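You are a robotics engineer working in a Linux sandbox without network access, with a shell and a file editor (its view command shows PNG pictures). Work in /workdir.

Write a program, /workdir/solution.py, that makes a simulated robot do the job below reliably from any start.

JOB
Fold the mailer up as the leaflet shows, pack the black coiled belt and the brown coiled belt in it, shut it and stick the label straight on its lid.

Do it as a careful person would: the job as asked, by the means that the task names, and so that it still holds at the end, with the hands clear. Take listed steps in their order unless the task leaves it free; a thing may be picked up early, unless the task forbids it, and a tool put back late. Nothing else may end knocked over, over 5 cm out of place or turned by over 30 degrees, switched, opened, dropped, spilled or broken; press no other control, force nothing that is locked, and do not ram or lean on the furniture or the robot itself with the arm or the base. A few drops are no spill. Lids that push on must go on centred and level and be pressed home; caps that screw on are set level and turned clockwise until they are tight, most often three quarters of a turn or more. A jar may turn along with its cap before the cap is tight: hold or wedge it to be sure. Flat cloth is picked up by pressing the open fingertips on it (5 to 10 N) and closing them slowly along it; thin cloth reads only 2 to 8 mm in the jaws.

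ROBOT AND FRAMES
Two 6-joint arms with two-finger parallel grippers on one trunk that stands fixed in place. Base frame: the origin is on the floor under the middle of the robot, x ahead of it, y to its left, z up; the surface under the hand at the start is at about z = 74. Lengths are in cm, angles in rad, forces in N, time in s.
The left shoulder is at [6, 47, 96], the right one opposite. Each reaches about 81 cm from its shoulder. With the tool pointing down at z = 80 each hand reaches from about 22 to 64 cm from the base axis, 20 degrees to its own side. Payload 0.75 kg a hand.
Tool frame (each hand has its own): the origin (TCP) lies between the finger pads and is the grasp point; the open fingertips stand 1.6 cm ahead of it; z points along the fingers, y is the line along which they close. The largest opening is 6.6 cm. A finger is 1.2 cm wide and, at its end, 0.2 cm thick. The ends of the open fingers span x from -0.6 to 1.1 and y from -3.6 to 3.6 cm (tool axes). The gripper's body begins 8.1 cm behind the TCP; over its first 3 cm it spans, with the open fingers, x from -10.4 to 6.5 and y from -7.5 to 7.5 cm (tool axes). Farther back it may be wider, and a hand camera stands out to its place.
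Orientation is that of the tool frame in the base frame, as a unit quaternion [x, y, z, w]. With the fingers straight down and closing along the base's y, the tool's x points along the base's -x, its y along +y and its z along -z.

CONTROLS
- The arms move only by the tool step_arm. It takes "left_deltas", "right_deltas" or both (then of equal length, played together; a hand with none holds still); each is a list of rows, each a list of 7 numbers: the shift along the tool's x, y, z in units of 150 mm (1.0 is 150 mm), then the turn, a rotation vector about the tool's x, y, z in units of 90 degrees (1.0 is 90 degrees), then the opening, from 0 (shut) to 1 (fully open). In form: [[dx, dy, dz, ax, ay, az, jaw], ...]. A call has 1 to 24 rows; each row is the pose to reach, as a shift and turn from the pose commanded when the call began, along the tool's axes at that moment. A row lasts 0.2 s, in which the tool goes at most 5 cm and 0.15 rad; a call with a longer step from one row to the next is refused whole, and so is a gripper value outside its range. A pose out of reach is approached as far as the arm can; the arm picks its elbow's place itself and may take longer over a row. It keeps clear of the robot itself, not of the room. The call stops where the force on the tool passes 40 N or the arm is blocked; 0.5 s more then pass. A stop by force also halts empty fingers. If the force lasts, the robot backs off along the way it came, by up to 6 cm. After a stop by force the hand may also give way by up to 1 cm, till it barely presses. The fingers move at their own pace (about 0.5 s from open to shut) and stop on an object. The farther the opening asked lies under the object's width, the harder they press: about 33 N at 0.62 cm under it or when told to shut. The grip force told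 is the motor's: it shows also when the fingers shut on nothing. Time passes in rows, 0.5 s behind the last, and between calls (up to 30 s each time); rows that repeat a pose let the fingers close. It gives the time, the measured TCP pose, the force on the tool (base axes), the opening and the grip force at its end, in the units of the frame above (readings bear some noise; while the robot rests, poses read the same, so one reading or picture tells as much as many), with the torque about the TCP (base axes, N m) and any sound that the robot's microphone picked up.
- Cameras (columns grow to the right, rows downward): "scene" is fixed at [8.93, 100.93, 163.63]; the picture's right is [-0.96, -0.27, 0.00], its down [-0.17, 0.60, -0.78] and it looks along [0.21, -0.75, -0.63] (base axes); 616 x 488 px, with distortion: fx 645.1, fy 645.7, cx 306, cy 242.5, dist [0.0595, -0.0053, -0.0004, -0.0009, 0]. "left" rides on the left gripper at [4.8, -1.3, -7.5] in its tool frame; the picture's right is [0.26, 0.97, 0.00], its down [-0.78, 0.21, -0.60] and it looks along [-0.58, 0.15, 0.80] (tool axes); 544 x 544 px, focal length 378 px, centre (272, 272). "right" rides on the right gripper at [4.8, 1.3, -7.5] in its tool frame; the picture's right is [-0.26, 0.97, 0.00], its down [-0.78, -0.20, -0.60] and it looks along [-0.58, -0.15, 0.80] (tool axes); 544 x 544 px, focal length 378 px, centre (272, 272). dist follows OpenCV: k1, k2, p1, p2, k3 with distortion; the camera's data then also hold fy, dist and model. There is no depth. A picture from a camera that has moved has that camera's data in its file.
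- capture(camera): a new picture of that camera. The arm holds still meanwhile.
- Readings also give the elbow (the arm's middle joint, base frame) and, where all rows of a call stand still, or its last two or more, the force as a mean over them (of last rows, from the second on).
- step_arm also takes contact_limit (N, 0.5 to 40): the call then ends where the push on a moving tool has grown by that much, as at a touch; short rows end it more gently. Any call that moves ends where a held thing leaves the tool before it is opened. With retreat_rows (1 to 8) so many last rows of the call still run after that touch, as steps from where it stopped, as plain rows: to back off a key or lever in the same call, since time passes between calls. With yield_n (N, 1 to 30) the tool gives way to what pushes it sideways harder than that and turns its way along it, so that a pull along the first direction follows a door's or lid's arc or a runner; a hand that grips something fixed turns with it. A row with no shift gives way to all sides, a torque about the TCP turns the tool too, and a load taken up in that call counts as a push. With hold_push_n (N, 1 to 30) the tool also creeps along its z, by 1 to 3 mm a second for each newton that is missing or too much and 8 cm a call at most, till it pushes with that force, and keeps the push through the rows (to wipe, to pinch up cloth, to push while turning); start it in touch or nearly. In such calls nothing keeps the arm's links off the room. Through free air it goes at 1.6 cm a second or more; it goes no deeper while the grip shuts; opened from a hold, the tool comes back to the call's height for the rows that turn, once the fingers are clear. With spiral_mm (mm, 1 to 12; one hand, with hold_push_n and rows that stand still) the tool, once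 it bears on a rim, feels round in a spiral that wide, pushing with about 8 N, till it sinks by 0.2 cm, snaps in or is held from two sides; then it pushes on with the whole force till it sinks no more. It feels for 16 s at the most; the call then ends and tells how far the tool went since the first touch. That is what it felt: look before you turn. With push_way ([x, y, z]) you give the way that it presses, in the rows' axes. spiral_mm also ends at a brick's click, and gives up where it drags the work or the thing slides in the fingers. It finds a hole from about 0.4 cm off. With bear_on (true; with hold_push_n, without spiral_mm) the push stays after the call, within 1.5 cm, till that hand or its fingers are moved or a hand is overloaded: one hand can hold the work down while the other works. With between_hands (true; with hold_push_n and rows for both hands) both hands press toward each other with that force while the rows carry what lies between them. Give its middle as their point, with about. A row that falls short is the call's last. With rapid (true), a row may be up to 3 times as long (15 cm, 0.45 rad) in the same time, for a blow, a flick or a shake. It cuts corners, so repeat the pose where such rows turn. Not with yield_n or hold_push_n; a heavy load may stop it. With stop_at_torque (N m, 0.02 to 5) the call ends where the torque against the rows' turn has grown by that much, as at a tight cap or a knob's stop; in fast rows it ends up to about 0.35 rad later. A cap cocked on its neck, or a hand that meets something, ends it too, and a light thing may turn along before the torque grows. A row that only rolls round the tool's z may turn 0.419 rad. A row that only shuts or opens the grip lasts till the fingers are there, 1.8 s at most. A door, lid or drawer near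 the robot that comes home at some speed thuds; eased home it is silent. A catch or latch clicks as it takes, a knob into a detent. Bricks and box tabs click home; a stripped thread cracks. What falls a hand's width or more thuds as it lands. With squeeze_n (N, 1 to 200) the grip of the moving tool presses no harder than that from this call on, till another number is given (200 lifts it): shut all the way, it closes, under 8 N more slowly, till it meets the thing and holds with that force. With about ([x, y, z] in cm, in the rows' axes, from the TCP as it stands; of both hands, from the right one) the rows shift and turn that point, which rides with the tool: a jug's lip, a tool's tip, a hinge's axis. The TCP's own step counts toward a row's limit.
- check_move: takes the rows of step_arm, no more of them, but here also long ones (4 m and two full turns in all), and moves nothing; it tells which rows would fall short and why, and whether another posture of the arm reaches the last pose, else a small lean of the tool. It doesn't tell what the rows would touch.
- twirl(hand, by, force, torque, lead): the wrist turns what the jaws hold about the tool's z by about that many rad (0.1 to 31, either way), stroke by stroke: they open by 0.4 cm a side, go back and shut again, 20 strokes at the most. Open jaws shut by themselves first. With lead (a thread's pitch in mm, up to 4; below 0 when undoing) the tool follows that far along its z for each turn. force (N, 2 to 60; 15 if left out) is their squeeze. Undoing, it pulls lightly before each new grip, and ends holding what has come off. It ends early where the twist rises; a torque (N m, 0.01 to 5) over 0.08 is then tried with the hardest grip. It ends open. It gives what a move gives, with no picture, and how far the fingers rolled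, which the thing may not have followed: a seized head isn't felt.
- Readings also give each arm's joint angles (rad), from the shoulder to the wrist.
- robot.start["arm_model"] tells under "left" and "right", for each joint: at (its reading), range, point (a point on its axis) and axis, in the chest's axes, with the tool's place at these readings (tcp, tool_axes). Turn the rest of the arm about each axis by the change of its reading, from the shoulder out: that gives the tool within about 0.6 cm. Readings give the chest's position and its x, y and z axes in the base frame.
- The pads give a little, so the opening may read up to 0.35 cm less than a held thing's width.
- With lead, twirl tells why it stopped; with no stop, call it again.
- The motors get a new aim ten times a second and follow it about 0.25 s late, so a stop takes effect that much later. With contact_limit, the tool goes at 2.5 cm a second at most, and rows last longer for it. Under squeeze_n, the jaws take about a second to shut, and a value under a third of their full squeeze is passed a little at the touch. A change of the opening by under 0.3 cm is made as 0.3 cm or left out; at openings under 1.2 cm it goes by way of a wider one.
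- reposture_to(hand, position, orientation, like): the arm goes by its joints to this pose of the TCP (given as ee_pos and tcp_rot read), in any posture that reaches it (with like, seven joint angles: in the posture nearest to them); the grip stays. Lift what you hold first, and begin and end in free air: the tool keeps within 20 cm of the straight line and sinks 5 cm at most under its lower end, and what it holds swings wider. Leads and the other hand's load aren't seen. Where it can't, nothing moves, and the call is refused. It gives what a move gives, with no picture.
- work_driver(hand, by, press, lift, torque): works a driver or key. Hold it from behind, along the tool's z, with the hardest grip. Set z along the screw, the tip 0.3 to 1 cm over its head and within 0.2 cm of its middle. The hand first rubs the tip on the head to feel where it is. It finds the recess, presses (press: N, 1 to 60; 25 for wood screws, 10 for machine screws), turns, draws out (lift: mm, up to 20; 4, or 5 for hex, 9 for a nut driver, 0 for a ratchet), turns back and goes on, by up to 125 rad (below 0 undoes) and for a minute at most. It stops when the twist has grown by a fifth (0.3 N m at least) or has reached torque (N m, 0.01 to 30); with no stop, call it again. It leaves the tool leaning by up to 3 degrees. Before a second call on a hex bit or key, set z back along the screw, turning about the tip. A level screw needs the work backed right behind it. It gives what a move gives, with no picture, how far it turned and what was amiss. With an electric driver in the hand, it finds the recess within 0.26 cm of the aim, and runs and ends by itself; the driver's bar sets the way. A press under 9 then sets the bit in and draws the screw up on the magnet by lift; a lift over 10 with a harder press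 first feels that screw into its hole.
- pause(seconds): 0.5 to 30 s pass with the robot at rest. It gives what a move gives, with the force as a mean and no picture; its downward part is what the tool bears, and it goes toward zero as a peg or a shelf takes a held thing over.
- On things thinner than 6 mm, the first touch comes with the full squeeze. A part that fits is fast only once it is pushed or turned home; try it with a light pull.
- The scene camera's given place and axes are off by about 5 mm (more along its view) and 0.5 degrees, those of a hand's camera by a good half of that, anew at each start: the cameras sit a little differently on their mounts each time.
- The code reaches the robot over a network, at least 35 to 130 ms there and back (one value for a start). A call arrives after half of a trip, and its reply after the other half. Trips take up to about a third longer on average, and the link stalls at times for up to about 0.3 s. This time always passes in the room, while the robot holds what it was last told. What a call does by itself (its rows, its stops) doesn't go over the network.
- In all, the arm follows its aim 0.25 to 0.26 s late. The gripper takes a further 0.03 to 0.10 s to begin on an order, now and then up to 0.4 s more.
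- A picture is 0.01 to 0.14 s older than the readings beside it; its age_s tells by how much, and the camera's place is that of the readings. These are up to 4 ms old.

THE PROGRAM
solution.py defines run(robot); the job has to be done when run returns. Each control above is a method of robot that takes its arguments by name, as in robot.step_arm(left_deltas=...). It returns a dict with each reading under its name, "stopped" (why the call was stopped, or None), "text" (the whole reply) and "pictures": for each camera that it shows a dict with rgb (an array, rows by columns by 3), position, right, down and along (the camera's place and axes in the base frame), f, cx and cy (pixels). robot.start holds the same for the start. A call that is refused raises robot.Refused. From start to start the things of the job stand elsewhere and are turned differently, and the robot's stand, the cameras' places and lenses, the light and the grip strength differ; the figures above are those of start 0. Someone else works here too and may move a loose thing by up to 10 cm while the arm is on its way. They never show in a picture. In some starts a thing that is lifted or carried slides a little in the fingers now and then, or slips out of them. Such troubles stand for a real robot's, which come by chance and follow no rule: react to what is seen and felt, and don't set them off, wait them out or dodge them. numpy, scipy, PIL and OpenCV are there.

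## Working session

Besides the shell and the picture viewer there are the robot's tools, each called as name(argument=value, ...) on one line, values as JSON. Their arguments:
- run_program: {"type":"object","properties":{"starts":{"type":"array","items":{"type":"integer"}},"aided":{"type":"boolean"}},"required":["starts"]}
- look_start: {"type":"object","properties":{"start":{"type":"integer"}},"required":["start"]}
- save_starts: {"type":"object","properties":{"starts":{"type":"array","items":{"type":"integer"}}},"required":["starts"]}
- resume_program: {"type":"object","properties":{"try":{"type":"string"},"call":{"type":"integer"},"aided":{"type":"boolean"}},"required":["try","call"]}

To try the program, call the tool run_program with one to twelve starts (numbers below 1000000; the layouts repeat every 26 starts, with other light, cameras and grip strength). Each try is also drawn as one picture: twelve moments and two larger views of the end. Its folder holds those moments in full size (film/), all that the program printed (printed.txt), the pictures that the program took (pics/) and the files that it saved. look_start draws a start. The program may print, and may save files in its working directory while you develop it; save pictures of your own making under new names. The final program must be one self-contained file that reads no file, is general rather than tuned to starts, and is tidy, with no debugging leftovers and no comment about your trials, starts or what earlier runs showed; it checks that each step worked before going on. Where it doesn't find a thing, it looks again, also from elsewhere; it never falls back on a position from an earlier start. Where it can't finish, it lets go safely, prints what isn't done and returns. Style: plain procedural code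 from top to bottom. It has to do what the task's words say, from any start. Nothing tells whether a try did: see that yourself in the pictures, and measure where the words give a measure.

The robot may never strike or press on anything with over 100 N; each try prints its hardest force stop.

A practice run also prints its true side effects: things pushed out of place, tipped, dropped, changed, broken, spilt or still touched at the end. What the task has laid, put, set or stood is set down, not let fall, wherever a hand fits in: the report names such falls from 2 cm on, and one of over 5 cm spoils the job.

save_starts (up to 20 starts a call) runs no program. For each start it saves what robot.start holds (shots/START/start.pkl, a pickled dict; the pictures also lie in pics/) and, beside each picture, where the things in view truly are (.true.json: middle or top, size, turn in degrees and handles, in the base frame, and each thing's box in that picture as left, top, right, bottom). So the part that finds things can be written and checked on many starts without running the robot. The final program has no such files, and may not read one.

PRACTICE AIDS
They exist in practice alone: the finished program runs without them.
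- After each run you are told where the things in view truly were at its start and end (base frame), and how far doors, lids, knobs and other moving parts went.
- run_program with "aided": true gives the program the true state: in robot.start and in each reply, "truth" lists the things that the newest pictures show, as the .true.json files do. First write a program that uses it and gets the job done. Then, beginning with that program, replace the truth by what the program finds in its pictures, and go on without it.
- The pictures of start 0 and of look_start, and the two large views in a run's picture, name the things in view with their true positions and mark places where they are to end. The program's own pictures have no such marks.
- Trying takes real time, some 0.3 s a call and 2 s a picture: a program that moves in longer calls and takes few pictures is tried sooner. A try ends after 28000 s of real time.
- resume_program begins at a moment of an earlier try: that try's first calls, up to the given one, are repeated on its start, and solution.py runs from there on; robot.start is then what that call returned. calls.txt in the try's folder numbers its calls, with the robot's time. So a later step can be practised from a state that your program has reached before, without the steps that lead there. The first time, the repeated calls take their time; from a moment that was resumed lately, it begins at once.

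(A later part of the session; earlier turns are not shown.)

```bash
cd /workdir && ls && wc -l src/*.py dev/*.py && cat build.sh && cat src/a_core.py
```

```text
build.sh
dev
pics
runs
shots
solution.py
src
start0
tmp
   307 src/a_core.py
   187 src/b_vision.py
    45 src/c_setup.py
   174 src/d_hold.py
   216 src/e_fold.py
    75 src/f_shut.py
   153 src/z_dev.py
    18 dev/aid.py
    58 dev/base0.py
    12 dev/crop.py
    63 dev/dry.py
    16 dev/e1.py
    23 dev/e10.py
    12 dev/e11.py
     9 dev/e12.py
    12 dev/e13.py
     8 dev/e14.py
    10 dev/e15.py
     9 dev/e16.py
    38 dev/e2.py
    20 dev/e3.py
    16 dev/e4.py
    17 dev/e5.py
    28 dev/e6.py
    16 dev/e7.py
     4 dev/e8.py
    28 dev/e9.py
    18 dev/fing.py
    38 dev/fing2.py
    71 dev/fit0.py
    22 dev/fit1.py
    26 dev/fit2.py
    35 dev/fit3.py
    10 dev/foot.py
    15 dev/geo.py
    24 dev/kfit.py
    21 dev/kfit2.py
    19 dev/kfit3.py
    25 dev/kfit4.py
    23 dev/kin.py
     7 dev/mv.py
    31 dev/over.py
    28 dev/rect.py
    15 dev/s1.py
    29 dev/s2.py
    22 dev/search.py
    14 dev/sheet.py
    13 dev/tips.py
    28 dev/top.py
  2108 total
#!/bin/bash
cd /workdir; cat src/[a-y]_*.py src/z_dev.py $1 > solution.py; python3 -c "import ast;ast.parse(open('/workdir/solution.py').read())"
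"""Fold a roll-end mailer, pack two coiled belts in it, shut it and label it.

Lengths are in cm.  The box frame has its origin on the table under the middle of the
mailer's floor, X towards the lid, Y to the left and Z up.
"""
from collections import namedtuple

import cv2
import numpy as np
from scipy.ndimage import map_coordinates
from scipy.optimize import least_squares
from scipy.spatial.transform import Rotation

HANDS = ('left', 'right')
SIDE = {'left': 1, 'right': -1}
OTHER = {'left': 'right', 'right': 'left'}
TABLE = 74.0
S = {}
# A hand's true place and axes, its opening, and the force that it is to exert (base frame).
Pose = namedtuple('Pose', 'p R jaw push', defaults=[np.zeros(3)])


class Trouble(Exception):
    """A step did not work out."""


# ---------------------------------------------------------------- geometry

def unit(v):
    v = np.asarray(v, float)
    return v / np.linalg.norm(v)


def rot(axis, a):
    c, s = np.cos(a), np.sin(a)
    return np.array([[[1, 0, 0], [0, c, -s], [0, s, c]],
                     [[c, 0, s], [0, 1, 0], [-s, 0, c]],
                     [[c, -s, 0], [s, c, 0], [0, 0, 1]]][axis], float)


def turn(v):
    return cv2.Rodrigues(np.asarray(v, float))[0]


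def turn_of(R):
    return Rotation.from_matrix(R).as_rotvec()


def frame(z, y):
    """Tool axes with the fingers along z that close as nearly along y as can be."""
    z = unit(z)
    y = unit(np.asarray(y, float) - z * np.dot(y, z))
    return np.column_stack([np.cross(y, z), y, z])


def wrap(a):
    return (a + np.pi) % (2 * np.pi) - np.pi


def sin(deg):
    return np.sin(np.radians(deg))


def cos(deg):
    return np.cos(np.radians(deg))


DOWN = frame([0, 0, -1], [0, 1, 0])

# ---------------------------------------------------------------- arm model

UPPER, FORE, WRIST, KINK = 30.594, 30.0, 19.97, 0.1974
STIFFNESS = 100 * np.array([95, 300, 300, 70, 80, 80.0])
GAP = 6.59
TIP_X, TIP_Z = 0.31, 1.65


def shoulder(h):
    return np.array([6.0, 47.0 * SIDE[h], 96.0])


def forward(h, q):
    """TCP and tool axes at these joint angles."""
    waist = rot(2, q[0])
    fore = waist @ rot(1, q[1] + q[2])
    R = fore @ rot(2, q[3]) @ rot(1, q[4]) @ rot(2, q[5])
    upper = waist @ rot(1, q[1] + KINK)
    return shoulder(h) + UPPER * upper[:, 2] + FORE * fore[:, 2] + WRIST * R[:, 2], R


def inverse(h, p, R):
    """Joint angles for a pose, elbow up and wrist bent forward."""
    w = p - WRIST * R[:, 2] - shoulder(h)
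    d = min(np.linalg.norm(w), UPPER + FORE - 1e-3)
    q0 = np.arctan2(w[1], w[0])
    q1 = (np.arctan2(np.hypot(w[0], w[1]), w[2]) - KINK
          - np.arccos((UPPER ** 2 + d * d - FORE ** 2) / (2 * UPPER * d)))
    q2 = np.pi + KINK - np.arccos((UPPER ** 2 + FORE ** 2 - d * d) / (2 * UPPER * FORE))
    E = (rot(2, q0) @ rot(1, q1 + q2)).T @ R
    return np.array([q0, q1, q2, np.arctan2(E[1, 2], E[0, 2]), np.arccos(np.clip(E[2, 2], -1, 1)),
                     np.arctan2(E[2, 1], -E[2, 0])])


def slack(h, p, R):
    """How far a pose lies inside what the arm does well; below 0 it lies outside."""
    q = inverse(h, p, R)
    reach = np.linalg.norm(p - WRIST * R[:, 2] - shoulder(h))
    return min((59.6 - reach) / 10, 1.15 - q[1], 2.95 - q[2], 2.6 - abs(q[3]), q[4] - 0.15,
               2.1 - q[4], 2.95 - abs(q[5]))


def joint_error(cal, q):
    """True joint angles minus their readings."""
    e = cal[:6].copy()
    e[1] += cal[12] * (np.sin(q[1] + KINK) - 0.7)
    e[2] += cal[13] * (np.sin(q[1] + q[2]) - 0.9)
    return e


def read_pose(h):
    r = S['reply']
    return np.array(r[h + '_ee_pos'], float), Rotation.from_quat(r[h + '_tcp_rot']).as_matrix()


def read_joints(h):
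    return inverse(h, *read_pose(h))


def true_pose(h):
    """Where the hand really is, by the calibrated model."""
    q = read_joints(h)
    return forward(h, q + joint_error(S[h]['cal'], q))


# ---------------------------------------------------------------- moving

def begin(robot):
    S.clear()
    S.update(robot=robot, reply=robot.start, fold={})
    for h in HANDS:
        S[h] = dict(cal=np.zeros(14), goal=Pose(None, None, min(1.0, robot.start[h + '_finger_gap'] / GAP)))
        resync(h)


def resync(h):
    """At the start and after a stop the robot aims at where the hand is."""
    arm = S[h]
    arm.update(sent=read_pose(h), q=read_joints(h), way=np.zeros(6), goal=Pose(*true_pose(h), arm['goal'].jaw))


def command_for(h, pose):
    """What to ask for so that the hand truly gets to a pose and pushes there, for all friction and sag."""
    arm = S[h]
    q = inverse(h, pose.p, pose.R)
    q = q - joint_error(arm['cal'], q - arm['cal'][:6])
    if np.any(pose.push):
        ends = [p + TIP_Z * R[:, 2] for p, R in (forward(h, q + d) for d in 1e-4 * np.eye(7, 6))]
        q = q + (np.array(ends[:6]) - ends[6]) @ pose.push / 1e-4 / STIFFNESS
    arm['way'] = np.clip(arm['way'] + wrap(q - arm['q']) / 0.0015, -1, 1)
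    arm['q'] = q
    load = np.sin(q[1] + KINK) + 0.6 * np.sin(q[1] + q[2])
    friction = np.array([2.7, 4.5 + 7 * load, 7.2, 2, 2.5, 2]) / 1000
    return forward(h, q + friction * arm['way'] - [0, (13 * load - 8.5) / 1000, 0, 0, 0, 0])


def between(a, b, t):
    return Pose(a.p + (b.p - a.p) * t, a.R @ turn(turn_of(a.R.T @ b.R) * t), a.jaw + (b.jaw - a.jaw) * t,
                a.push + (b.push - a.push) * t)


def rows_for(a, b, step):
    return max(1, int(np.ceil(max(np.linalg.norm(b.p - a.p) / step, abs(b.jaw - a.jaw) / 0.5,
                                  np.linalg.norm(b.push - a.push) / 6,
                                  np.linalg.norm(turn_of(a.R.T @ b.R)) / min(0.11, 0.1 * step)))))


def send(paths, **options):
    """Play equally long lists of poses, one a row.  Returns False if they were cut short."""
    commands = {h: [(*command_for(h, pose), pose.jaw) for pose in path] for h, path in paths.items()}
    for h, path in paths.items():
        S[h]['goal'] = path[-1]
    for first in range(0, len(path), 24):
        rows = {}
        for h, poses in commands.items():
            p0, R0 = S[h]['sent']
            chunk = poses[first:first + 24]
            rows[h + '_deltas'] = [[*(R0.T @ (p - p0) / 15), *(turn_of(R0.T @ R) / (np.pi / 2)),
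                                    float(np.clip(jaw, 0, 1))] for p, R, jaw in chunk]
            S[h]['sent'] = chunk[-1][:2]
        reply = S['reply'] = S['robot'].step_arm(**rows, **options)
        note(reply)
        if reply['stopped'] or any('out of reach' in key for key in reply):
            for h in paths:
                resync(h)
            return False
    return True


def move(step=3.0, rest=0, options=None, **ways):
    """Lead one hand or both through poses, by at most `step` cm a row."""
    ways = {h: way if isinstance(way, list) else [way] for h, way in ways.items()}
    legs = max(len(way) for way in ways.values())
    ways = {h: [S[h]['goal']] + way + [way[-1]] * (legs - len(way)) for h, way in ways.items()}
    paths = {h: [] for h in ways}
    for k in range(legs):
        n = max(rows_for(way[k], way[k + 1], step) for way in ways.values())
        for h, way in ways.items():
            paths[h] += [between(way[k], way[k + 1], (i + 1) / n) for i in range(n)]
    for h, path in paths.items():
        path += [path[-1]] * rest
        check_path(h, path)
    return send(paths, **(options or {}))


# ---------------------------------------------------------------- the box frame

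def box_axes():
    return rot(2, S['box'][2])


def to_base(point):
    return np.array([*S['box'][:2], TABLE]) + box_axes() @ np.asarray(point, float)


def to_box(point):
    return (np.asarray(point, float) - [*S['box'][:2], TABLE]) @ box_axes()


def tip_in_tool(jaw, finger):
    return np.array([TIP_X, finger * jaw * GAP / 2, TIP_Z])


def mirror(h):
    return np.diag([1.0, SIDE[h], 1.0])


def at(h, point, R, jaw=0.0, finger=0, push=(0, 0, 0)):
    """The pose that puts a fingertip (0: the middle of both) at a point of the box frame.

    All is given as for the left hand, and is mirrored for the right one.
    """
    M = mirror(h)
    R = box_axes() @ M @ R @ M
    return Pose(to_base(M @ point) - R @ tip_in_tool(jaw, SIDE[h] * finger), R, jaw, box_axes() @ M @ push)


def tip(h, finger=0):
    """Where a fingertip is now, in the terms of `at`."""
    p, R = true_pose(h)
    return mirror(h) @ to_box(p + R @ tip_in_tool(S['reply'][h + '_finger_gap'] / GAP, SIDE[h] * finger))


def leaning(x, y, closing=90):
    """Tool axes of a hand whose wrist leans by so many degrees towards X and Y; it closes at an angle to X."""
    return frame([-np.tan(np.radians(x)), -np.tan(np.radians(y)), -1], [cos(closing), sin(closing), 0])


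# ---------------------------------------------------------------- the mailer's panels

CARD = 0.28
X, Y, Z = np.eye(3)


def both_sides(half):
    return half + [(x, -y) for x, y in half[::-1]]


def panel_table():
    """For each panel: its parent, a point of its crease, the way it points when flat, and its outline."""
    ear = [(5.5, 8.48), (5.5, 12.7), (5.9, 13.05), (9.25, 13.05), (10.63, 10.7), (10.78, 8.48)]
    wing = [(11.25, 7.7), (11.65, 9.2), (12.25, 10.1), (13.0, 10.9), (14.1, 11.75), (15.4, 12.55), (18.4, 12.55),
            (20.05, 7.7)]
    tuck = [(20.97, 7.2), (24.2, 7.2), (25.0, 7.0), (25.6, 6.55), (26.0, 5.9), (26.1, 5.3)]
    table = {'floor': (None, 0, Z, both_sides([(-5.15, 8.82), (5.15, 8.82)])),
             'front': ('floor', 5.15, -X, both_sides([(-11.0, 1.05), (-11.0, 8.48), (-5.15, 8.48)])),
             'back': ('floor', 5.15, X, both_sides([(5.15, 8.48), (11.06, 8.48)])),
             'lid': ('back', 11.06, X, both_sides([(11.06, 7.7), (20.97, 7.7)])),
             'tuck': ('lid', 20.97, X, both_sides(tuck))}
    for h, s in SIDE.items():
        for name, parent, crease, outline in (
                ('front ear', 'front', 8.48, [(-x, y) for x, y in ear]), ('back ear', 'back', 8.48, ear),
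                ('wing', 'lid', 7.7, wing),
                ('outer', 'floor', 8.82, [(-5.25, 8.82), (-5.25, 14.73), (5.25, 14.73), (5.25, 8.82)]),
                ('top', h + ' outer', 14.73, [(-4.85, 14.73), (-4.85, 15.4), (4.85, 15.4), (4.85, 14.73)]),
                ('inner', h + ' top', 15.4, [(-4.85, 15.4), (-4.55, 20.8), (4.55, 20.8), (4.85, 15.4)])):
            table[h + ' ' + name] = (parent, crease, s * Y, [(x, s * y) for x, y in outline])
    return table


PANELS = panel_table()


def panel_pose(name, fold):
    """The turn and shift that take a panel from where it lay flat to where the creases' angles put it."""
    parent, crease, way, _ = PANELS[name]
    if parent is None:
        return np.eye(3), np.zeros(3)
    R, t = panel_pose(parent, fold)
    hinge, bend = crease * way + CARD / 2 * Z, turn(np.radians(fold.get(name, 0)) * np.cross(way, Z))
    return R @ bend, R @ (hinge - bend @ hinge) + t


def folded(name, points, fold):
    R, t = panel_pose(name, fold)
    return np.asarray(points, float) @ R.T + t
```

```bash
cd /workdir && cat src/b_vision.py src/c_setup.py
```

```text
# ---------------------------------------------------------------- cameras

MOUNT = np.array([4.82, -1.28, -7.48]), turn([-0.5436, -0.4184, 1.264])
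FINGER_OUTLINES = (np.array([(100, 171.5), (149, 165), (154.8, 166.5), (152.5, 200), (128, 245)]),
                   np.array([(440, 254), (393.5, 225.5), (391, 225.3), (376.5, 253), (385, 303)]))
HALF_OUTLINE = np.array([
    (-9.97, 0), (-10.1, 0.52), (-10.5, 0.92), (-11.0, 1.05), (-11.0, 8.48), (-10.78, 8.5), (-10.63, 10.7),
    (-9.25, 13.05), (-5.9, 13.05), (-5.5, 12.7), (-5.25, 12.7), (-5.25, 14.6), (-4.85, 14.6), (-4.55, 20.8),
    (-0.9, 20.8), (-0.75, 21.15), (0.75, 21.15), (0.9, 20.8), (4.55, 20.8), (4.85, 14.6), (5.25, 14.6),
    (5.25, 12.7), (5.5, 12.7), (5.9, 13.05), (9.25, 13.05), (10.63, 10.7), (10.78, 8.5), (11.25, 7.75),
    (11.65, 9.2), (12.25, 10.1), (13.0, 10.9), (14.1, 11.75), (15.4, 12.55), (18.4, 12.55), (20.05, 7.75),
    (20.85, 7.75), (20.85, 7.2), (24.2, 7.2), (25.0, 7.0), (25.6, 6.55), (26.0, 5.9), (26.1, 5.3), (26.1, 0)])
OUTLINE = np.vstack([HALF_OUTLINE, (HALF_OUTLINE * [1, -1])[-2:0:-1]])


def mount(h, cal):
    """Place and axes of a hand's camera in its tool frame."""
    c, R = MOUNT
    if h == 'right':
        c, R = c * [1, -1, 1], np.diag([1, -1, 1]) @ R @ np.diag([-1, 1, 1])
    return c + cal[6:9], turn(cal[9:12]) @ R


def place_camera(view, cal):
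    """Set a hand picture's camera from its joint readings and a calibration."""
    p, R = forward(view['name'], view['q'] + joint_error(cal, view['q']))
    c, axes = mount(view['name'], cal)
    view['place'], view['axes'] = p + R @ c, R @ axes


def look(name):
    """A new picture with its camera, a grey image and a measure of how card-coloured it is."""
    reply = S['robot'].capture(camera=name)
    pic = reply['pictures'][name]
    rgb = cv2.GaussianBlur(pic['rgb'].astype(np.float32), (0, 0), 0.8)
    view = dict(name=name, rgb=rgb, grey=rgb.mean(2), warm=rgb[..., 0] - rgb[..., 2],
                f=np.array([pic['f'], pic.get('fy', pic['f'])]), centre=np.array([pic['cx'], pic['cy']]) - 0.5,
                dist=pic.get('dist'), place=np.array(pic['position']),
                axes=np.column_stack([pic['right'], pic['down'], pic['along']]))
    if name in HANDS:
        view['q'] = read_joints(name)
        view['jaw'] = S['reply'][name + '_finger_gap'] / GAP
        place_camera(view, S[name]['cal'])
    keep(view, reply)
    return view


def project(view, points):
    Q = (points - view['place']) @ view['axes']
    xy = Q[..., :2] / np.maximum(Q[..., 2:], 1e-3)
    if view['dist'] is not None:
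        k1, k2, p1, p2, k3 = view['dist']
        xy = np.clip(xy, -1.5, 1.5)
        x, y = xy[..., 0], xy[..., 1]
        r2 = x * x + y * y
        g = 1 + r2 * (k1 + r2 * (k2 + r2 * k3))
        xy = np.stack([x * g + 2 * p1 * x * y + p2 * (r2 + 2 * x * x),
                       y * g + p1 * (r2 + 2 * y * y) + 2 * p2 * x * y], -1)
    return view['centre'] + view['f'] * xy


def sample(image, uv, order=1):
    return map_coordinates(image, [uv[..., 1], uv[..., 0]], order=order, mode='constant')


def placed(points, box):
    return points @ rot(2, box[2]).T + [box[0], box[1], TABLE]


def along_outline(polygon, step, shortest):
    """Points along a clockwise polygon with their outward normals."""
    points, normals = [], []
    for a, b in zip(polygon, np.roll(polygon, -1, 0)):
        length = np.linalg.norm(b - a)
        if length >= shortest:
            d = (b - a) / length
            n = max(1, int((length - 0.3) / step))
            for t in (np.arange(n) + 0.5) / n:
                points.append([*(a + d * (0.15 + t * (length - 0.3))), CARD])
                normals.append([-d[1], d[0], 0])
    return np.array(points), np.array(normals)


RIM, RIM_OUT = along_outline(OUTLINE, 0.35, 0.9)


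def find_edges(view, points, outward, reach):
    """Near each model point, where the card's colour ends: usable ones, pixels, pixel normals."""
    u = project(view, points)
    t = project(view, points + 0.05 * np.cross([0, 0, 1], outward)) - u
    n = np.column_stack([t[:, 1], -t[:, 0]]) / (np.linalg.norm(t, axis=1, keepdims=True) + 1e-9)
    n *= np.sign(((project(view, points + 0.05 * outward) - u) * n).sum(1))[:, None]
    s = np.arange(-reach - 1.5, reach + 1.6, 0.5)
    profile = sample(view['warm'], u[:, None] + s[None, :, None] * n[:, None])
    drop, s = profile[:, :-6] - profile[:, 6:], s[3:-3]
    k = np.clip((drop * (1 - 0.3 * (s / reach) ** 2)).argmax(1), 1, len(s) - 2)
    a, b, c = (drop[np.arange(len(k)), k + d] for d in (-1, 0, 1))
    edge = u + (s[k] + 0.25 * np.clip((a - c) / np.minimum(a - 2 * b + c, -1e-6), -1, 1))[:, None] * n
    inside = sample(view['grey'], edge - 4 * n)
    good = ((b > 0.09 * inside) & (inside > 25) & (sample(view['grey'], edge + 9 * n) > 0.5 * inside)
            & ((points - view['place']) @ view['axes'][:, 2] > 3))
    return good, edge, n


def match_blank(view, box):
    """Match the flat blank's outline in one picture whose camera may be some degrees off."""
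    view = dict(view)
    points, outward = placed(RIM, box), RIM_OUT @ rot(2, box[2]).T
    share = view['warm'] / (view['grey'] + 20)
    card = (share > 0.17).astype(np.float32)
    bare = ((share < 0.12) & (view['grey'] > 50)).astype(np.float32)
    axes, best = view['axes'], (-1, None)
    for a in np.radians(np.arange(-8, 8.1)):
        for b in np.radians(np.arange(-8, 8.1)):
            view['axes'] = axes @ turn([a, b, 0])
            score = (sample(card, project(view, points - 0.6 * outward), 0)
                     * sample(bare, project(view, points + 0.6 * outward), 0)).sum()
            best = max(best, (score, view['axes']), key=lambda x: x[0])
    view['axes'] = best[1]
    for reach in (30, 22, 15, 10, 6, 4, 3):
        good, edge, n = find_edges(view, points, outward, reach)
        if good.sum() < 30:
            return None
        axes, place = view['axes'], view['place']

        def misfit(v):
            view['axes'], view['place'] = axes @ turn(v[:3]), place + v[3:]
            return np.r_[((project(view, points[good]) - edge[good]) * n[good]).sum(1), v[3:] * reach / 12]
        left = misfit(least_squares(misfit, np.zeros(6), loss='cauchy', f_scale=reach / 5).x)[:-3]
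    close = np.flatnonzero(good)[abs(left) < 1.5]
    if len(close) < 50 or len(close) < 0.7 * good.sum():
        return None
    return RIM[close], edge[close], n[close]


def find_fingertips(h, views):
    """The pixels of the two open fingertips, from pictures with different backgrounds."""
    grey = np.minimum(np.mean([v['grey'] for v in views], 0), 110)
    if h == 'right':
        grey = grey[:, ::-1]
    found = []
    for sign, outline in zip((1, -1), FINGER_OUTLINES):
        points, normals = [], []
        for a, b in zip(outline[:-1], outline[1:]):
            length = np.linalg.norm(b - a)
            if length > 10:
                d = (b - a) / length
                points += [a + d * t for t in np.linspace(3, length - 3, 12)]
                normals += [sign * np.array([d[1], -d[0]])] * 12
        shift = np.zeros(2)
        for span in (np.arange(-40, 41.0), np.arange(-1, 1.01, 0.1)):
            shifts = shift + np.stack(np.meshgrid(span, span), -1).reshape(-1, 2)
            uv, n = shifts[:, None] + np.array(points), 1.2 * np.array(normals)
            contrast = (sample(grey, uv + n) - sample(grey, uv - n)).reshape(len(shifts), 3, -1).mean(2)
            shift = shifts[np.sqrt(np.maximum(contrast, 0)).sum(1).argmax()]
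        found.append(outline[2:4].mean(0) + shift)
    if h == 'right':
        found = [[grey.shape[1] - 1 - u, v] for u, v in found[::-1]]
    return np.array(found)


def fit_arms(views):
    """Joint offsets and camera mounts of both arms, and the blank's place, from its outline."""
    tips = {h: find_fingertips(h, [v for v in views if v['name'] == h]) for h in HANDS}
    views = [v for v in views if v['match'] is not None]
    spread = np.r_[[0.03] * 6, [0.3] * 3, [0.006] * 3, [0.008] * 2]
    scale = np.r_[spread, spread, 2, 2, 0.1]
    start = np.r_[np.zeros(28), S['box']]
    start[[13, 27]] = 0.01

    def misfit(v):
        cal = {'left': v[:14], 'right': v[14:28]}
        parts = [(v - start) / scale]
        for view in views:
            place_camera(view, cal[view['name']])
            points, edge, n = view['match']
            parts.append(((project(view, placed(points, v[28:])) - edge) * n).sum(1) / 3)
        for h in HANDS:
            place, axes = mount(h, cal[h])
            ends = np.array([[TIP_X, -3.28, TIP_Z], [TIP_X, 3.28, TIP_Z]])
            parts.append((project({**views[0], 'place': place, 'axes': axes}, ends) - tips[h]).ravel() / 0.7)
        return np.concatenate(parts)
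    fit = least_squares(misfit, start, x_scale=scale, loss='soft_l1')
    S['left']['cal'], S['right']['cal'], S['box'] = fit.x[:14], fit.x[14:28], fit.x[28:]
    return 3 * np.median(abs(misfit(fit.x)[31:]))


# ---------------------------------------------------------------- getting ready

def park_pose(h):
    return Pose(np.array([27.0, 36.0 * SIDE[h], 101.0]), DOWN, 1.0)


def viewing_pose(h, target, distance, lean, roll):
    """A pose whose camera looks at a point, the fingers leaning by (x, y) and rolled."""
    R = frame([lean[0], lean[1], -1], [-sin(roll), cos(roll), 0])
    return Pose(target - R @ (np.array([4.8, 0, -7.5]) + distance * unit([-0.42, 0, 0.9])), R, 1.0)


def calibration_poses(h):
    """Some well spread poses from which the hand sees much of the blank's outline."""
    rng = np.random.default_rng(0)
    poses = []
    while len(poses) < 250:
        target = to_base([rng.uniform(-3, 16), rng.uniform(-11, 11), 0])
        pose = viewing_pose(h, target, rng.uniform(20, 32), rng.uniform(-0.7, 0.7, 2), rng.uniform(-100, 100))
        p, R = pose[:2]
        if (slack(h, p, R) > 0.15 and abs(inverse(h, p, R)[3]) < 1.3 and 86 < p[2] < 98 and 27 < p[0] < 50
                and (p - 20 * R[:, 2])[0] > 26):
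            poses.append(pose)
    joints = np.array([inverse(h, pose.p, pose.R) for pose in poses]) * [2, 2, 1.5, 1, 1, 0.6]
    chosen = [int(np.argmin(np.linalg.norm(joints - joints.mean(0), axis=1)))]
    while len(chosen) < 7:
        chosen.append(int(np.argmax(np.linalg.norm(joints[:, None] - joints[chosen], axis=2).min(1))))
    return [poses[i] for i in sorted(chosen, key=lambda i: joints[i, 5])]


def calibrate():
    views = []
    for h in HANDS:
        for pose in calibration_poses(h):
            move(step=4, **{h: pose})
            views.append(look(h))
            views[-1]['match'] = match_blank(views[-1], S['box'])
        move(step=4, **{h: park_pose(h)})
    misfit = fit_arms(views)
    print('calibrated', misfit, [0 if v['match'] is None else len(v['match'][0]) for v in views], S['box'])
    for h in HANDS:
        S[h]['goal'] = Pose(*forward(h, S[h]['q'] + joint_error(S[h]['cal'], S[h]['q'])), 1.0)
        print(h, np.degrees(S[h]['cal'][:6]), S[h]['cal'][6:9], np.degrees(S[h]['cal'][9:]))
```

```bash
cd /workdir && cat src/d_hold.py src/e_fold.py
```

```text
# ---------------------------------------------------------------- holding and sliding the mailer

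def lowest(R):
    """How far the lowest corner of a fingertip lies under its middle."""
    return 0.48 * abs(R[2, 0]) + 0.28 * abs(R[2, 1])


def raised(pose, by):
    return pose._replace(p=pose.p + by * Z, push=np.zeros(3))


def travel(h, pose, height=None):
    """Go to a pose through free air, turning the wrist the way that its joints allow."""
    first = S[h]['goal']
    q0, q1 = inverse(h, first.p, first.R), inverse(h, pose.p, pose.R)
    way = []
    for t in np.linspace(0, 1, 7)[1:-1]:
        way.append(between(first, pose, t)._replace(R=forward(h, q0 + (q1 - q0) * t)[1]))
    if height is not None:
        way = [raised(p, max(0, TABLE + height - p.p[2])) for p in [first] + way + [pose]]
    return move(step=4, **{h: way + [pose]})


def touch_down(h, point, R, jaw, finger=0):
    """Set a fingertip on the surface at a point; returns the height at which it reads there."""
    level = np.array([point[0], point[1], point[2] + lowest(R)])
    move(**{h: at(h, level + 1.4 * Z, R, jaw, finger)})
    move(step=0.4, **{h: at(h, level - 0.35 * Z, R, jaw, finger)})
    return tip(h, finger)[2]


def hold(h, x, y, R, force=22):
    """Press the mailer on the table with the shut fingers."""
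    travel(h, at(h, [x, y, 9], R))
    held(h, x, y, R)
    z = touch_down(h, [x, y, CARD], R, 0.0)
    move(**{h: at(h, [x, y, z], R, push=-force * Z)})


def lift_off(h, height=9.0):
    goal = S[h]['goal']
    unheld(h)
    move(**{h: [raised(goal, 0), raised(goal, 1), raised(goal, height)]})


def slide(h, box):
    """Drag the mailer with the hand that presses it."""
    old, goal = np.array(S['box']), S[h]['goal']
    p, R = true_pose(h)
    spot, heading = to_box(p + TIP_Z * R[:, 2]), R[:, 1]
    local, axes = to_box(goal.p), box_axes().T @ goal.R
    way = []
    for t in np.linspace(0, 1, 9)[1:]:
        S['box'] = old + t * (box - old)
        way.append(goal._replace(p=to_base(local), R=box_axes() @ axes))
    move(step=0.8, **{h: way})
    p, R = true_pose(h)
    angle = old[2] + wrap(np.arctan2(R[1, 1], R[0, 1]) - np.arctan2(heading[1], heading[0]))
    S['box'] = np.r_[(p + TIP_Z * R[:, 2] - rot(2, angle) @ spot)[:2], angle]


# ---------------------------------------------------------------- getting under a flat panel

def pitched(out, pitch, finger, side=0):
    """Tool axes that close along `out` and lean that way, with the given finger as the outer one."""
    along = out * sin(pitch) + Z * cos(pitch)
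    return frame(-along * cos(side) - np.cross(Z, out) * sin(side), finger * (out * cos(pitch) - Z * sin(pitch)))


def pry(h, foot, out, reach, finger, top, force=12):
    """Bend a flat panel up to an angle with a fingertip that presses on its edge, so that it stays a little raised.

    `foot` lies under the crease, and the edge lies `reach` from it along `out`.
    """
    foot, R = np.array([*foot, 0.0]), pitched(out, 9, finger)
    travel(h, at(h, foot + (reach + 0.8) * out + 8 * Z, R, 0.7, finger))
    level = touch_down(h, foot + (reach + 0.8) * out, R, 0.7, finger)

    def radial(a):
        return cos(a) * out + sin(a) * Z

    def on_arc(a, r, push=(0, 0, 0)):
        return at(h, foot + level * Z + r * radial(a), R, 0.7, finger, push)

    def radius():
        d = tip(h, finger) - foot - level * Z
        return np.hypot(d[2], d @ out)
    move(step=0.3, **{h: [on_arc(0, reach - 0.1, -f * out - 10 * Z) for f in (force / 2, force)]})
    edge = radius()
    print('   pry in', round(edge - reach, 2), tip(h, finger), end=' ')
    for a in np.linspace(0, top, int(top / 11) + 1)[1:]:
        push = 3 * radial(a + 90) - force * np.interp(a, [32, 80], [1, 0.5]) * radial(a)
        move(step=0.5, **{h: on_arc(a, edge - 0.1, push)})
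        d = tip(h, finger) - foot - level * Z
        print('%.0f:%.2f' % (np.degrees(np.arctan2(d[2], d @ out)), radius() - edge), end=' ')
        if radius() < edge - 0.7 and not dry():
            print('slipped')
            break
    print()
    angles('pried', (h,))
    move(step=1, **{h: [on_arc(a, edge + 0.3), on_arc(a, edge + 1.3), on_arc(35, reach + 2.5)]})
    angles('rest', (h,))


def scoop(h, foot, out, reach, finger, pitch, depth, side=0):
    """Run the outer finger under a lifted edge and raise the panel till it lies on the pad."""
    foot, R = np.array([*foot, 0.0]), pitched(out, pitch, finger, side)
    travel(h, at(h, foot + (reach + 0.8) * out + 4 * Z, R, 1.0, finger))
    level = touch_down(h, foot + (reach + 0.8) * out, R, 1.0, finger)
    along = sin(pitch) * out + cos(pitch) * Z
    way = [at(h, foot + (reach - 0.3) * out + level * Z, R, 1.0, finger, -3 * Z)]
    for a in np.linspace(0, 90 - pitch, 7)[1:]:
        edge = foot + reach * (cos(a) * out + sin(a) * Z) + CARD / 2 * Z
        under = min(depth, (edge[2] - level) / cos(pitch))
        way.append(at(h, edge - under * along - 0.4 * (1 - a / (90 - pitch)) * out, R, 1.0, finger))
    move(step=0.6, **{h: way})


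# ---------------------------------------------------------------- bending panels

def own(h, name):
    """A panel's full name; of a pair, the one on this hand's side is meant."""
    return name if name in PANELS else h + ' ' + name


def bent(h, fold):
    return {**S['fold'], **{own(h, name): a for name, a in fold.items()}}


def spot(h, name, point, fold=None):
    """Where a point of the flat blank is at these crease angles, in the terms of `at`."""
    return mirror(h) @ folded(own(h, name), mirror(h) @ point, bent(h, fold or {}))


def axes(h, name, fold=None):
    """How a panel is turned at these crease angles, in the terms of `at`."""
    return mirror(h) @ panel_pose(own(h, name), bent(h, fold or {}))[0] @ mirror(h)


def stages(h, folds, parts=6):
    """Crease angles at small steps from the present ones through these."""
    steps, last = [], {name: S['fold'].get(own(h, name), 0) for fold in folds for name in fold}
    for fold in folds:
        steps += [{name: a + u * (fold.get(name, a) - a) for name, a in last.items()}
                  for u in np.linspace(0, 1, parts + 1)[1:]]
        last = steps[-1]
    return steps


def bend(h, name, folds, pose_for, step=1.5):
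    """Move the hand as `pose_for` says while the creases go through these angles."""
    steps = stages(h, folds)
    way = [pose_for(fold) for fold in steps]
    for pose, fold in zip(way, steps):
        check_fold(h, pose, bent(h, fold), (own(h, name),))
    S['fold'] = bent(h, steps[-1])
    return move(step=step, **{h: way})


def pinched(h, name, point, R, jaw=0.0):
    """For `bend`: the hand keeps its place and its axes on a panel."""
    return lambda fold: at(h, spot(h, name, point, fold), axes(h, name, fold) @ R, jaw)


def let_go(h, jaw=0.3, back=5):
    goal = S[h]['goal']._replace(jaw=jaw, push=np.zeros(3))
    move(**{h: goal})
    move(**{h: goal._replace(p=goal.p - back * goal.R[:, 2])})


def wait(seconds):
    S['reply'] = S['robot'].pause(seconds=seconds)


# ---------------------------------------------------------------- folding

def raise_back_wall(h, home):
    S['tag'] = 'back pry'
    hold(OTHER[h], 7.6, 3, leaning(-5, 35), force=28)
    pry(h, [7.6, 8.48], Y, 4.57, 45, force=12)
    S['moving'] = (own(h, 'back ear'),)
    scoop(h, [7.4, 8.48], Y, 4.57, 35, 3.0, side=-35)
    S['fold'][own(h, 'back ear')] = 55
    grip = pinched(h, 'back ear', [7.4, 10.05, CARD / 2], frame([-sin(35), -cos(35), 0], -Z))
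    move(step=1.2, rest=1, **{h: grip({})})
    lift_off(OTHER[h], 6)
    travel(OTHER[h], park_pose(OTHER[h]))
    S['tag'] = 'back raise'
    bend(h, 'back ear', [{'back': 45, 'back ear': 30}, {'back': 75, 'back ear': 10}], grip)
    old, way = S['box'], []
    for u in np.linspace(0, 1, 5)[1:]:
        S['box'] = old + u * (home - old)
        way.append(grip({}))
    move(step=1, **{h: way})
    bend(h, 'back ear', [{'back': 106, 'back ear': 5}], grip)
    angles('top', ('scene', OTHER[h]))
    wait(10)
    bend(h, 'back ear', [{'back': 66, 'back ear': 15}], grip)
    let_go(h, 0.6)
    S['moving'] = ()


def overfold_back_wall(h, top):
    S['tag'] = 'back over'
    name, rest = own(h, 'back ear'), S['fold']['back']
    R, point = frame([-sin(30), -cos(30), 0], -Z), np.array([8.4, 10.05, CARD / 2])
    grip, opened = pinched(h, 'back ear', point, R), pinched(h, 'back ear', point, R, 0.45)
    travel(h, pinched(h, 'back ear', point - 5.5 * R[:, 2], R, 0.45)({}))
    S['moving'] = (name,)
    move(step=1.2, rest=1, **{h: [opened({}), grip({}), grip({})]})
    bend(h, 'back ear', [{'back': 90, 'back ear': -12}, {'back': top, 'back ear': -60}], grip)
    angles('over', (OTHER[h], 'scene')); print(force(h))
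    wait(10)
    bend(h, 'back ear', [{'back': 88, 'back ear': -15}], grip)
    let_go(h)
    S['moving'] = ()


def pry_front_wall(h):
    S['tag'] = 'front pry'; S['region'] = ([-2, 0, 2], [2, 4])
    hold(OTHER[h], 0, 3, leaning(0, 40, 0), force=30)
    pry(h, [-5.15, -2.2], -X, 5.85, 40, force=15)
    S['fold']['front'] = 10
    lift_off(h, 8)
    lift_off(OTHER[h], 8)


def overfold_front_wall(h, top):
    S['tag'] = 'front over'; S['region'] = ([1.5, 2.5, 3.5], [5, 7])
    y = 2.5
    hold(OTHER[h], 2.5, 6, leaning(0, 40, 0))
    R, finger = pitched(-X, 20, -1), -1
    travel(h, at(h, [-11.9, y, 5], R, 0.5, finger))
    level = touch_down(h, [-11.9, y, 0], R, 0.5, finger)
    move(step=0.4, **{h: at(h, [-10.8, y, level], R, 0.5, finger, -3 * Z)})

    def pushing(fold, force=1):
        a = fold['front']
        point = spot(h, 'front', [-5.15 - np.interp(a, [8, 30, 60], [5.6, 5.0, 4.5]), y, -0.1], fold)
        return at(h, point, R, 0.5, finger, force * a / 25 * axes(h, 'front', fold)[:, 2])
    bend(h, 'front', [{'front': 30}, {'front': 60}, {'front': top}], pushing, step=0.8)
    angles('front top', (h,))
    wait(10)
    bend(h, 'front', [{'front': 90}, {'front': 65}], lambda fold: pushing(fold, 0))
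    S['fold']['front'] = 88
    lift_off(h, 8)
    lift_off(OTHER[h], 8)


def fold_ear(h, wall, top=160):
    name, out = wall + ' ear', 1 if wall == 'back' else -1

    def pushing(fold):
        a = fold[name]
        point = [out * np.interp(a, [30, 120], [6.3, 7.0]), np.interp(a, [0, 90], [12.1, 11.8]), -0.6]
        R = leaning(np.interp(a, [60, 120], [-4, -17 * out]), 48, 35)
        return at(h, spot(h, name, point, fold) + np.clip(a / 150, 0, 0.5) * Z, R)
    rest = S['fold'].get(own(h, name), 0)
    start = pushing({name: rest - 18})
    outside = start._replace(p=start.p - 5 * start.R[:, 2])
    travel(h, outside, 9)
    move(**{h: start})
    S['fold'][own(h, name)] = rest - 18
    bend(h, name, [{name: 60}, {name: top}], pushing, step=1)
    angles('ear top', (h,))
    wait(8)
    bend(h, name, [{name: 72}], pushing)
    S['fold'][own(h, name)] = 88
    let_go(h, 0.0)


def right_front_wall(h):
    def pushing(fold):
        return at(h, spot(h, 'front', [-8.6, 7.2, -0.5], fold), leaning(-12, 50, 35))
    start = pushing({'front': 58})
    travel(h, start._replace(p=start.p - 5 * start.R[:, 2]))
    move(**{h: start})
    S['fold']['front'] = 58
    bend(h, 'front', [{'front': 96}], pushing, step=0.6)
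    angles('righted', (h,))
    bend(h, 'front', [{'front': 70}], pushing)
    S['fold']['front'] = 88
    let_go(h, 0.0, 10)


def right_back_wall(h):
    def pushing(fold):
        return at(h, spot(h, 'wing', [17.5, 10.3, -0.5], fold), leaning(15, 35, 105))
    start = pushing({'back': 64})
    travel(h, start._replace(p=start.p + 5 * SIDE[h] * box_axes()[:, 1]))
    move(**{h: start})
    S['fold']['back'] = 64
    bend(h, 'wing', [{'back': 94, 'lid': 10}], pushing, step=0.8)
    angles('righted', (h, 'scene'))
    bend(h, 'wing', [{'back': 76, 'lid': 0}], pushing)
    S['fold']['back'] = 84
    move(**{h: S[h]['goal']._replace(p=S[h]['goal'].p + 7 * SIDE[h] * box_axes()[:, 1])})


def push_front_wall(h, top, hold_s=0):
    R, finger = pitched(-X, 20, -1), -1

    def pushing(fold, force=1):
        a = fold['front']
        point = spot(h, 'front', [-5.15 - np.interp(a, [8, 30, 60], [5.6, 5.0, 4.5]), 2.5, -0.1], fold)
        return at(h, point, R, 0.5, finger, force * a / 25 * axes(h, 'front', fold)[:, 2])
    S['moving'] = ('front',)
    first = S['fold']['front'] - 14
    travel(h, raised(pushing({'front': first}, 0), 4), 9)
    S['fold']['front'] = first
    bend(h, 'front', [{'front': top}], lambda fold: pushing(fold, 0.3), step=0.8)
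    angles('front top', (h,))
    bend(h, 'front', [{'front': 76}], lambda fold: pushing(fold, 0))
    S['fold']['front'] = 88
    lift_off(h, 6)
    S['moving'] = ()


def hold_back_wall(h):
    R, point = frame([-sin(28), -cos(28), 0], -Z), np.array([8.4, 7.0, CARD / 2])
    grip, opened = pinched(h, 'back', point, R), pinched(h, 'back', point, R, 0.6)
    travel(h, pinched(h, 'back', point - 7.5 * R[:, 2], R, 0.6)({}))
    S['moving'] = ('back', own(h, 'back ear'), own(h, 'wing'))
    move(step=1.2, rest=1, **{h: [opened({}), grip({}), grip({})]})
    bend(h, 'back', [{'back': 92}], grip)
    S['moving'] = ()


def lift_side_wall(h, x=-2.2, top=50):
    S['moving'] = (own(h, 'inner'), own(h, 'top'))
    pry(h, [x, 15.4], Y, 5.4, 1, top)
    scoop(h, [x, 15.4], Y, 5.4, 1, 40, 2.0)
    S['fold'][own(h, 'inner')] = 50
    foot(h, 'scooped')

    def lifting(fold):
        d = np.interp(fold['outer'] + fold['top'], [40, 100], [3.4, 1.4])
        return at(h, spot(h, 'inner', [x, 15.4 + d, -0.1], fold), pitched(Y, 40, 1, fold['outer'] / 7), 1.0, 1,
                  np.interp(fold['top'], [10, 30], [0, 5]) * axes(h, 'inner', fold)[:, 2])
    for fold in ({'outer': 40, 'top': 8, 'inner': 20}, {'outer': 90, 'top': 15, 'inner': 22}, {'outer': 90, 'top': 45, 'inner': 28}, {'outer': 90, 'top': 88, 'inner': 30}):
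        bend(h, 'inner', [fold], lifting, step=1)
        foot(h, 'lift')
    wait(5)
    bend(h, 'inner', [{'outer': 85, 'top': 50, 'inner': 15}, {'outer': 35, 'top': 40, 'inner': 10}], lifting)
    let_go(h, 1.0, 7)
    S['fold'] = bent(h, {'outer': 50, 'top': 45, 'inner': 12})
    angles('eased', (h, 'scene'), take=True)
    S['moving'] = ()


def roll_side_wall(h, x=-1.0):
    R = leaning(-8, 0, -90)

    def rolling(fold):
        facing = fold['outer'] + fold['top'] + fold['inner']
        point = spot(h, 'inner', [x, 15.4 + np.interp(facing, [140, 215], [2.6, 3.9]), -0.1], fold)
        return at(h, point, R, np.interp(facing, [200, 215], [1, (9.2 - point[1]) / GAP]), 1)
    first = {'outer': 38, 'top': S['fold'][own(h, 'top')], 'inner': S['fold'][own(h, 'inner')]}
    start = rolling(first)
    travel(h, start._replace(p=start.p + 1.5 * SIDE[h] * box_axes()[:, 1]), 14)
    S['fold'] = bent(h, first)
    for fold in ({'outer': 92, 'top': 65, 'inner': 22}, {'outer': 91, 'top': 86, 'inner': 40}, {'outer': 90, 'top': 86, 'inner': 76}):
        bend(h, 'inner', [fold], rolling, step=1)
        foot(h, 'roll')
    move(step=0.5, rest=2, **{h: at(h, [x, 8.48, 3.0], R)})
    foot(h, 'squeezed')
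    move(rest=4, options=dict(squeeze_n=9), **{h: at(h, [x, 8.48, 3.0], R)})
    foot(h, 'eased')
    move(step=0.25, **{h: [at(h, [x, 8.48, 2.8], R, push=-10 * Z), at(h, [x, 8.48, 2.0], R, push=-10 * Z)]})
    foot(h, 'dragged')
    move(options=dict(squeeze_n=200), **{h: at(h, [x, 8.48, 2.0], R, 0.4)})
    S['fold'] = bent(h, {'top': 90, 'inner': 90})
    let_go(h, 0.4, 7)
    foot(h, 'free')


def press_side_wall(h):
    R = leaning(-8, 0, -45)
    travel(h, at(h, [-1, 8.35, 9], R))
    move(step=0.5, **{h: [at(h, [-1, 8.35, 6.3], R), at(h, [-1, 8.35, 6.2], R, push=-26 * Z)]})
    foot(h, 'pressed')
    lift_off(h, 5)


def grip_side_wall(h):
    R, point = leaning(-42, 0, 90), np.array([-0.5, 8.48, 4.5])
    S['moving'] = tuple(own(h, n) for n in ('outer', 'top', 'inner', 'front ear', 'back ear'))
    travel(h, at(h, point - 6 * R[:, 2], R, 0.5))
    move(step=1.2, rest=1, **{h: [at(h, point, R, 0.5), at(h, point, R), at(h, point, R, push=-20 * Z)]})
    S['moving'] = ()
```

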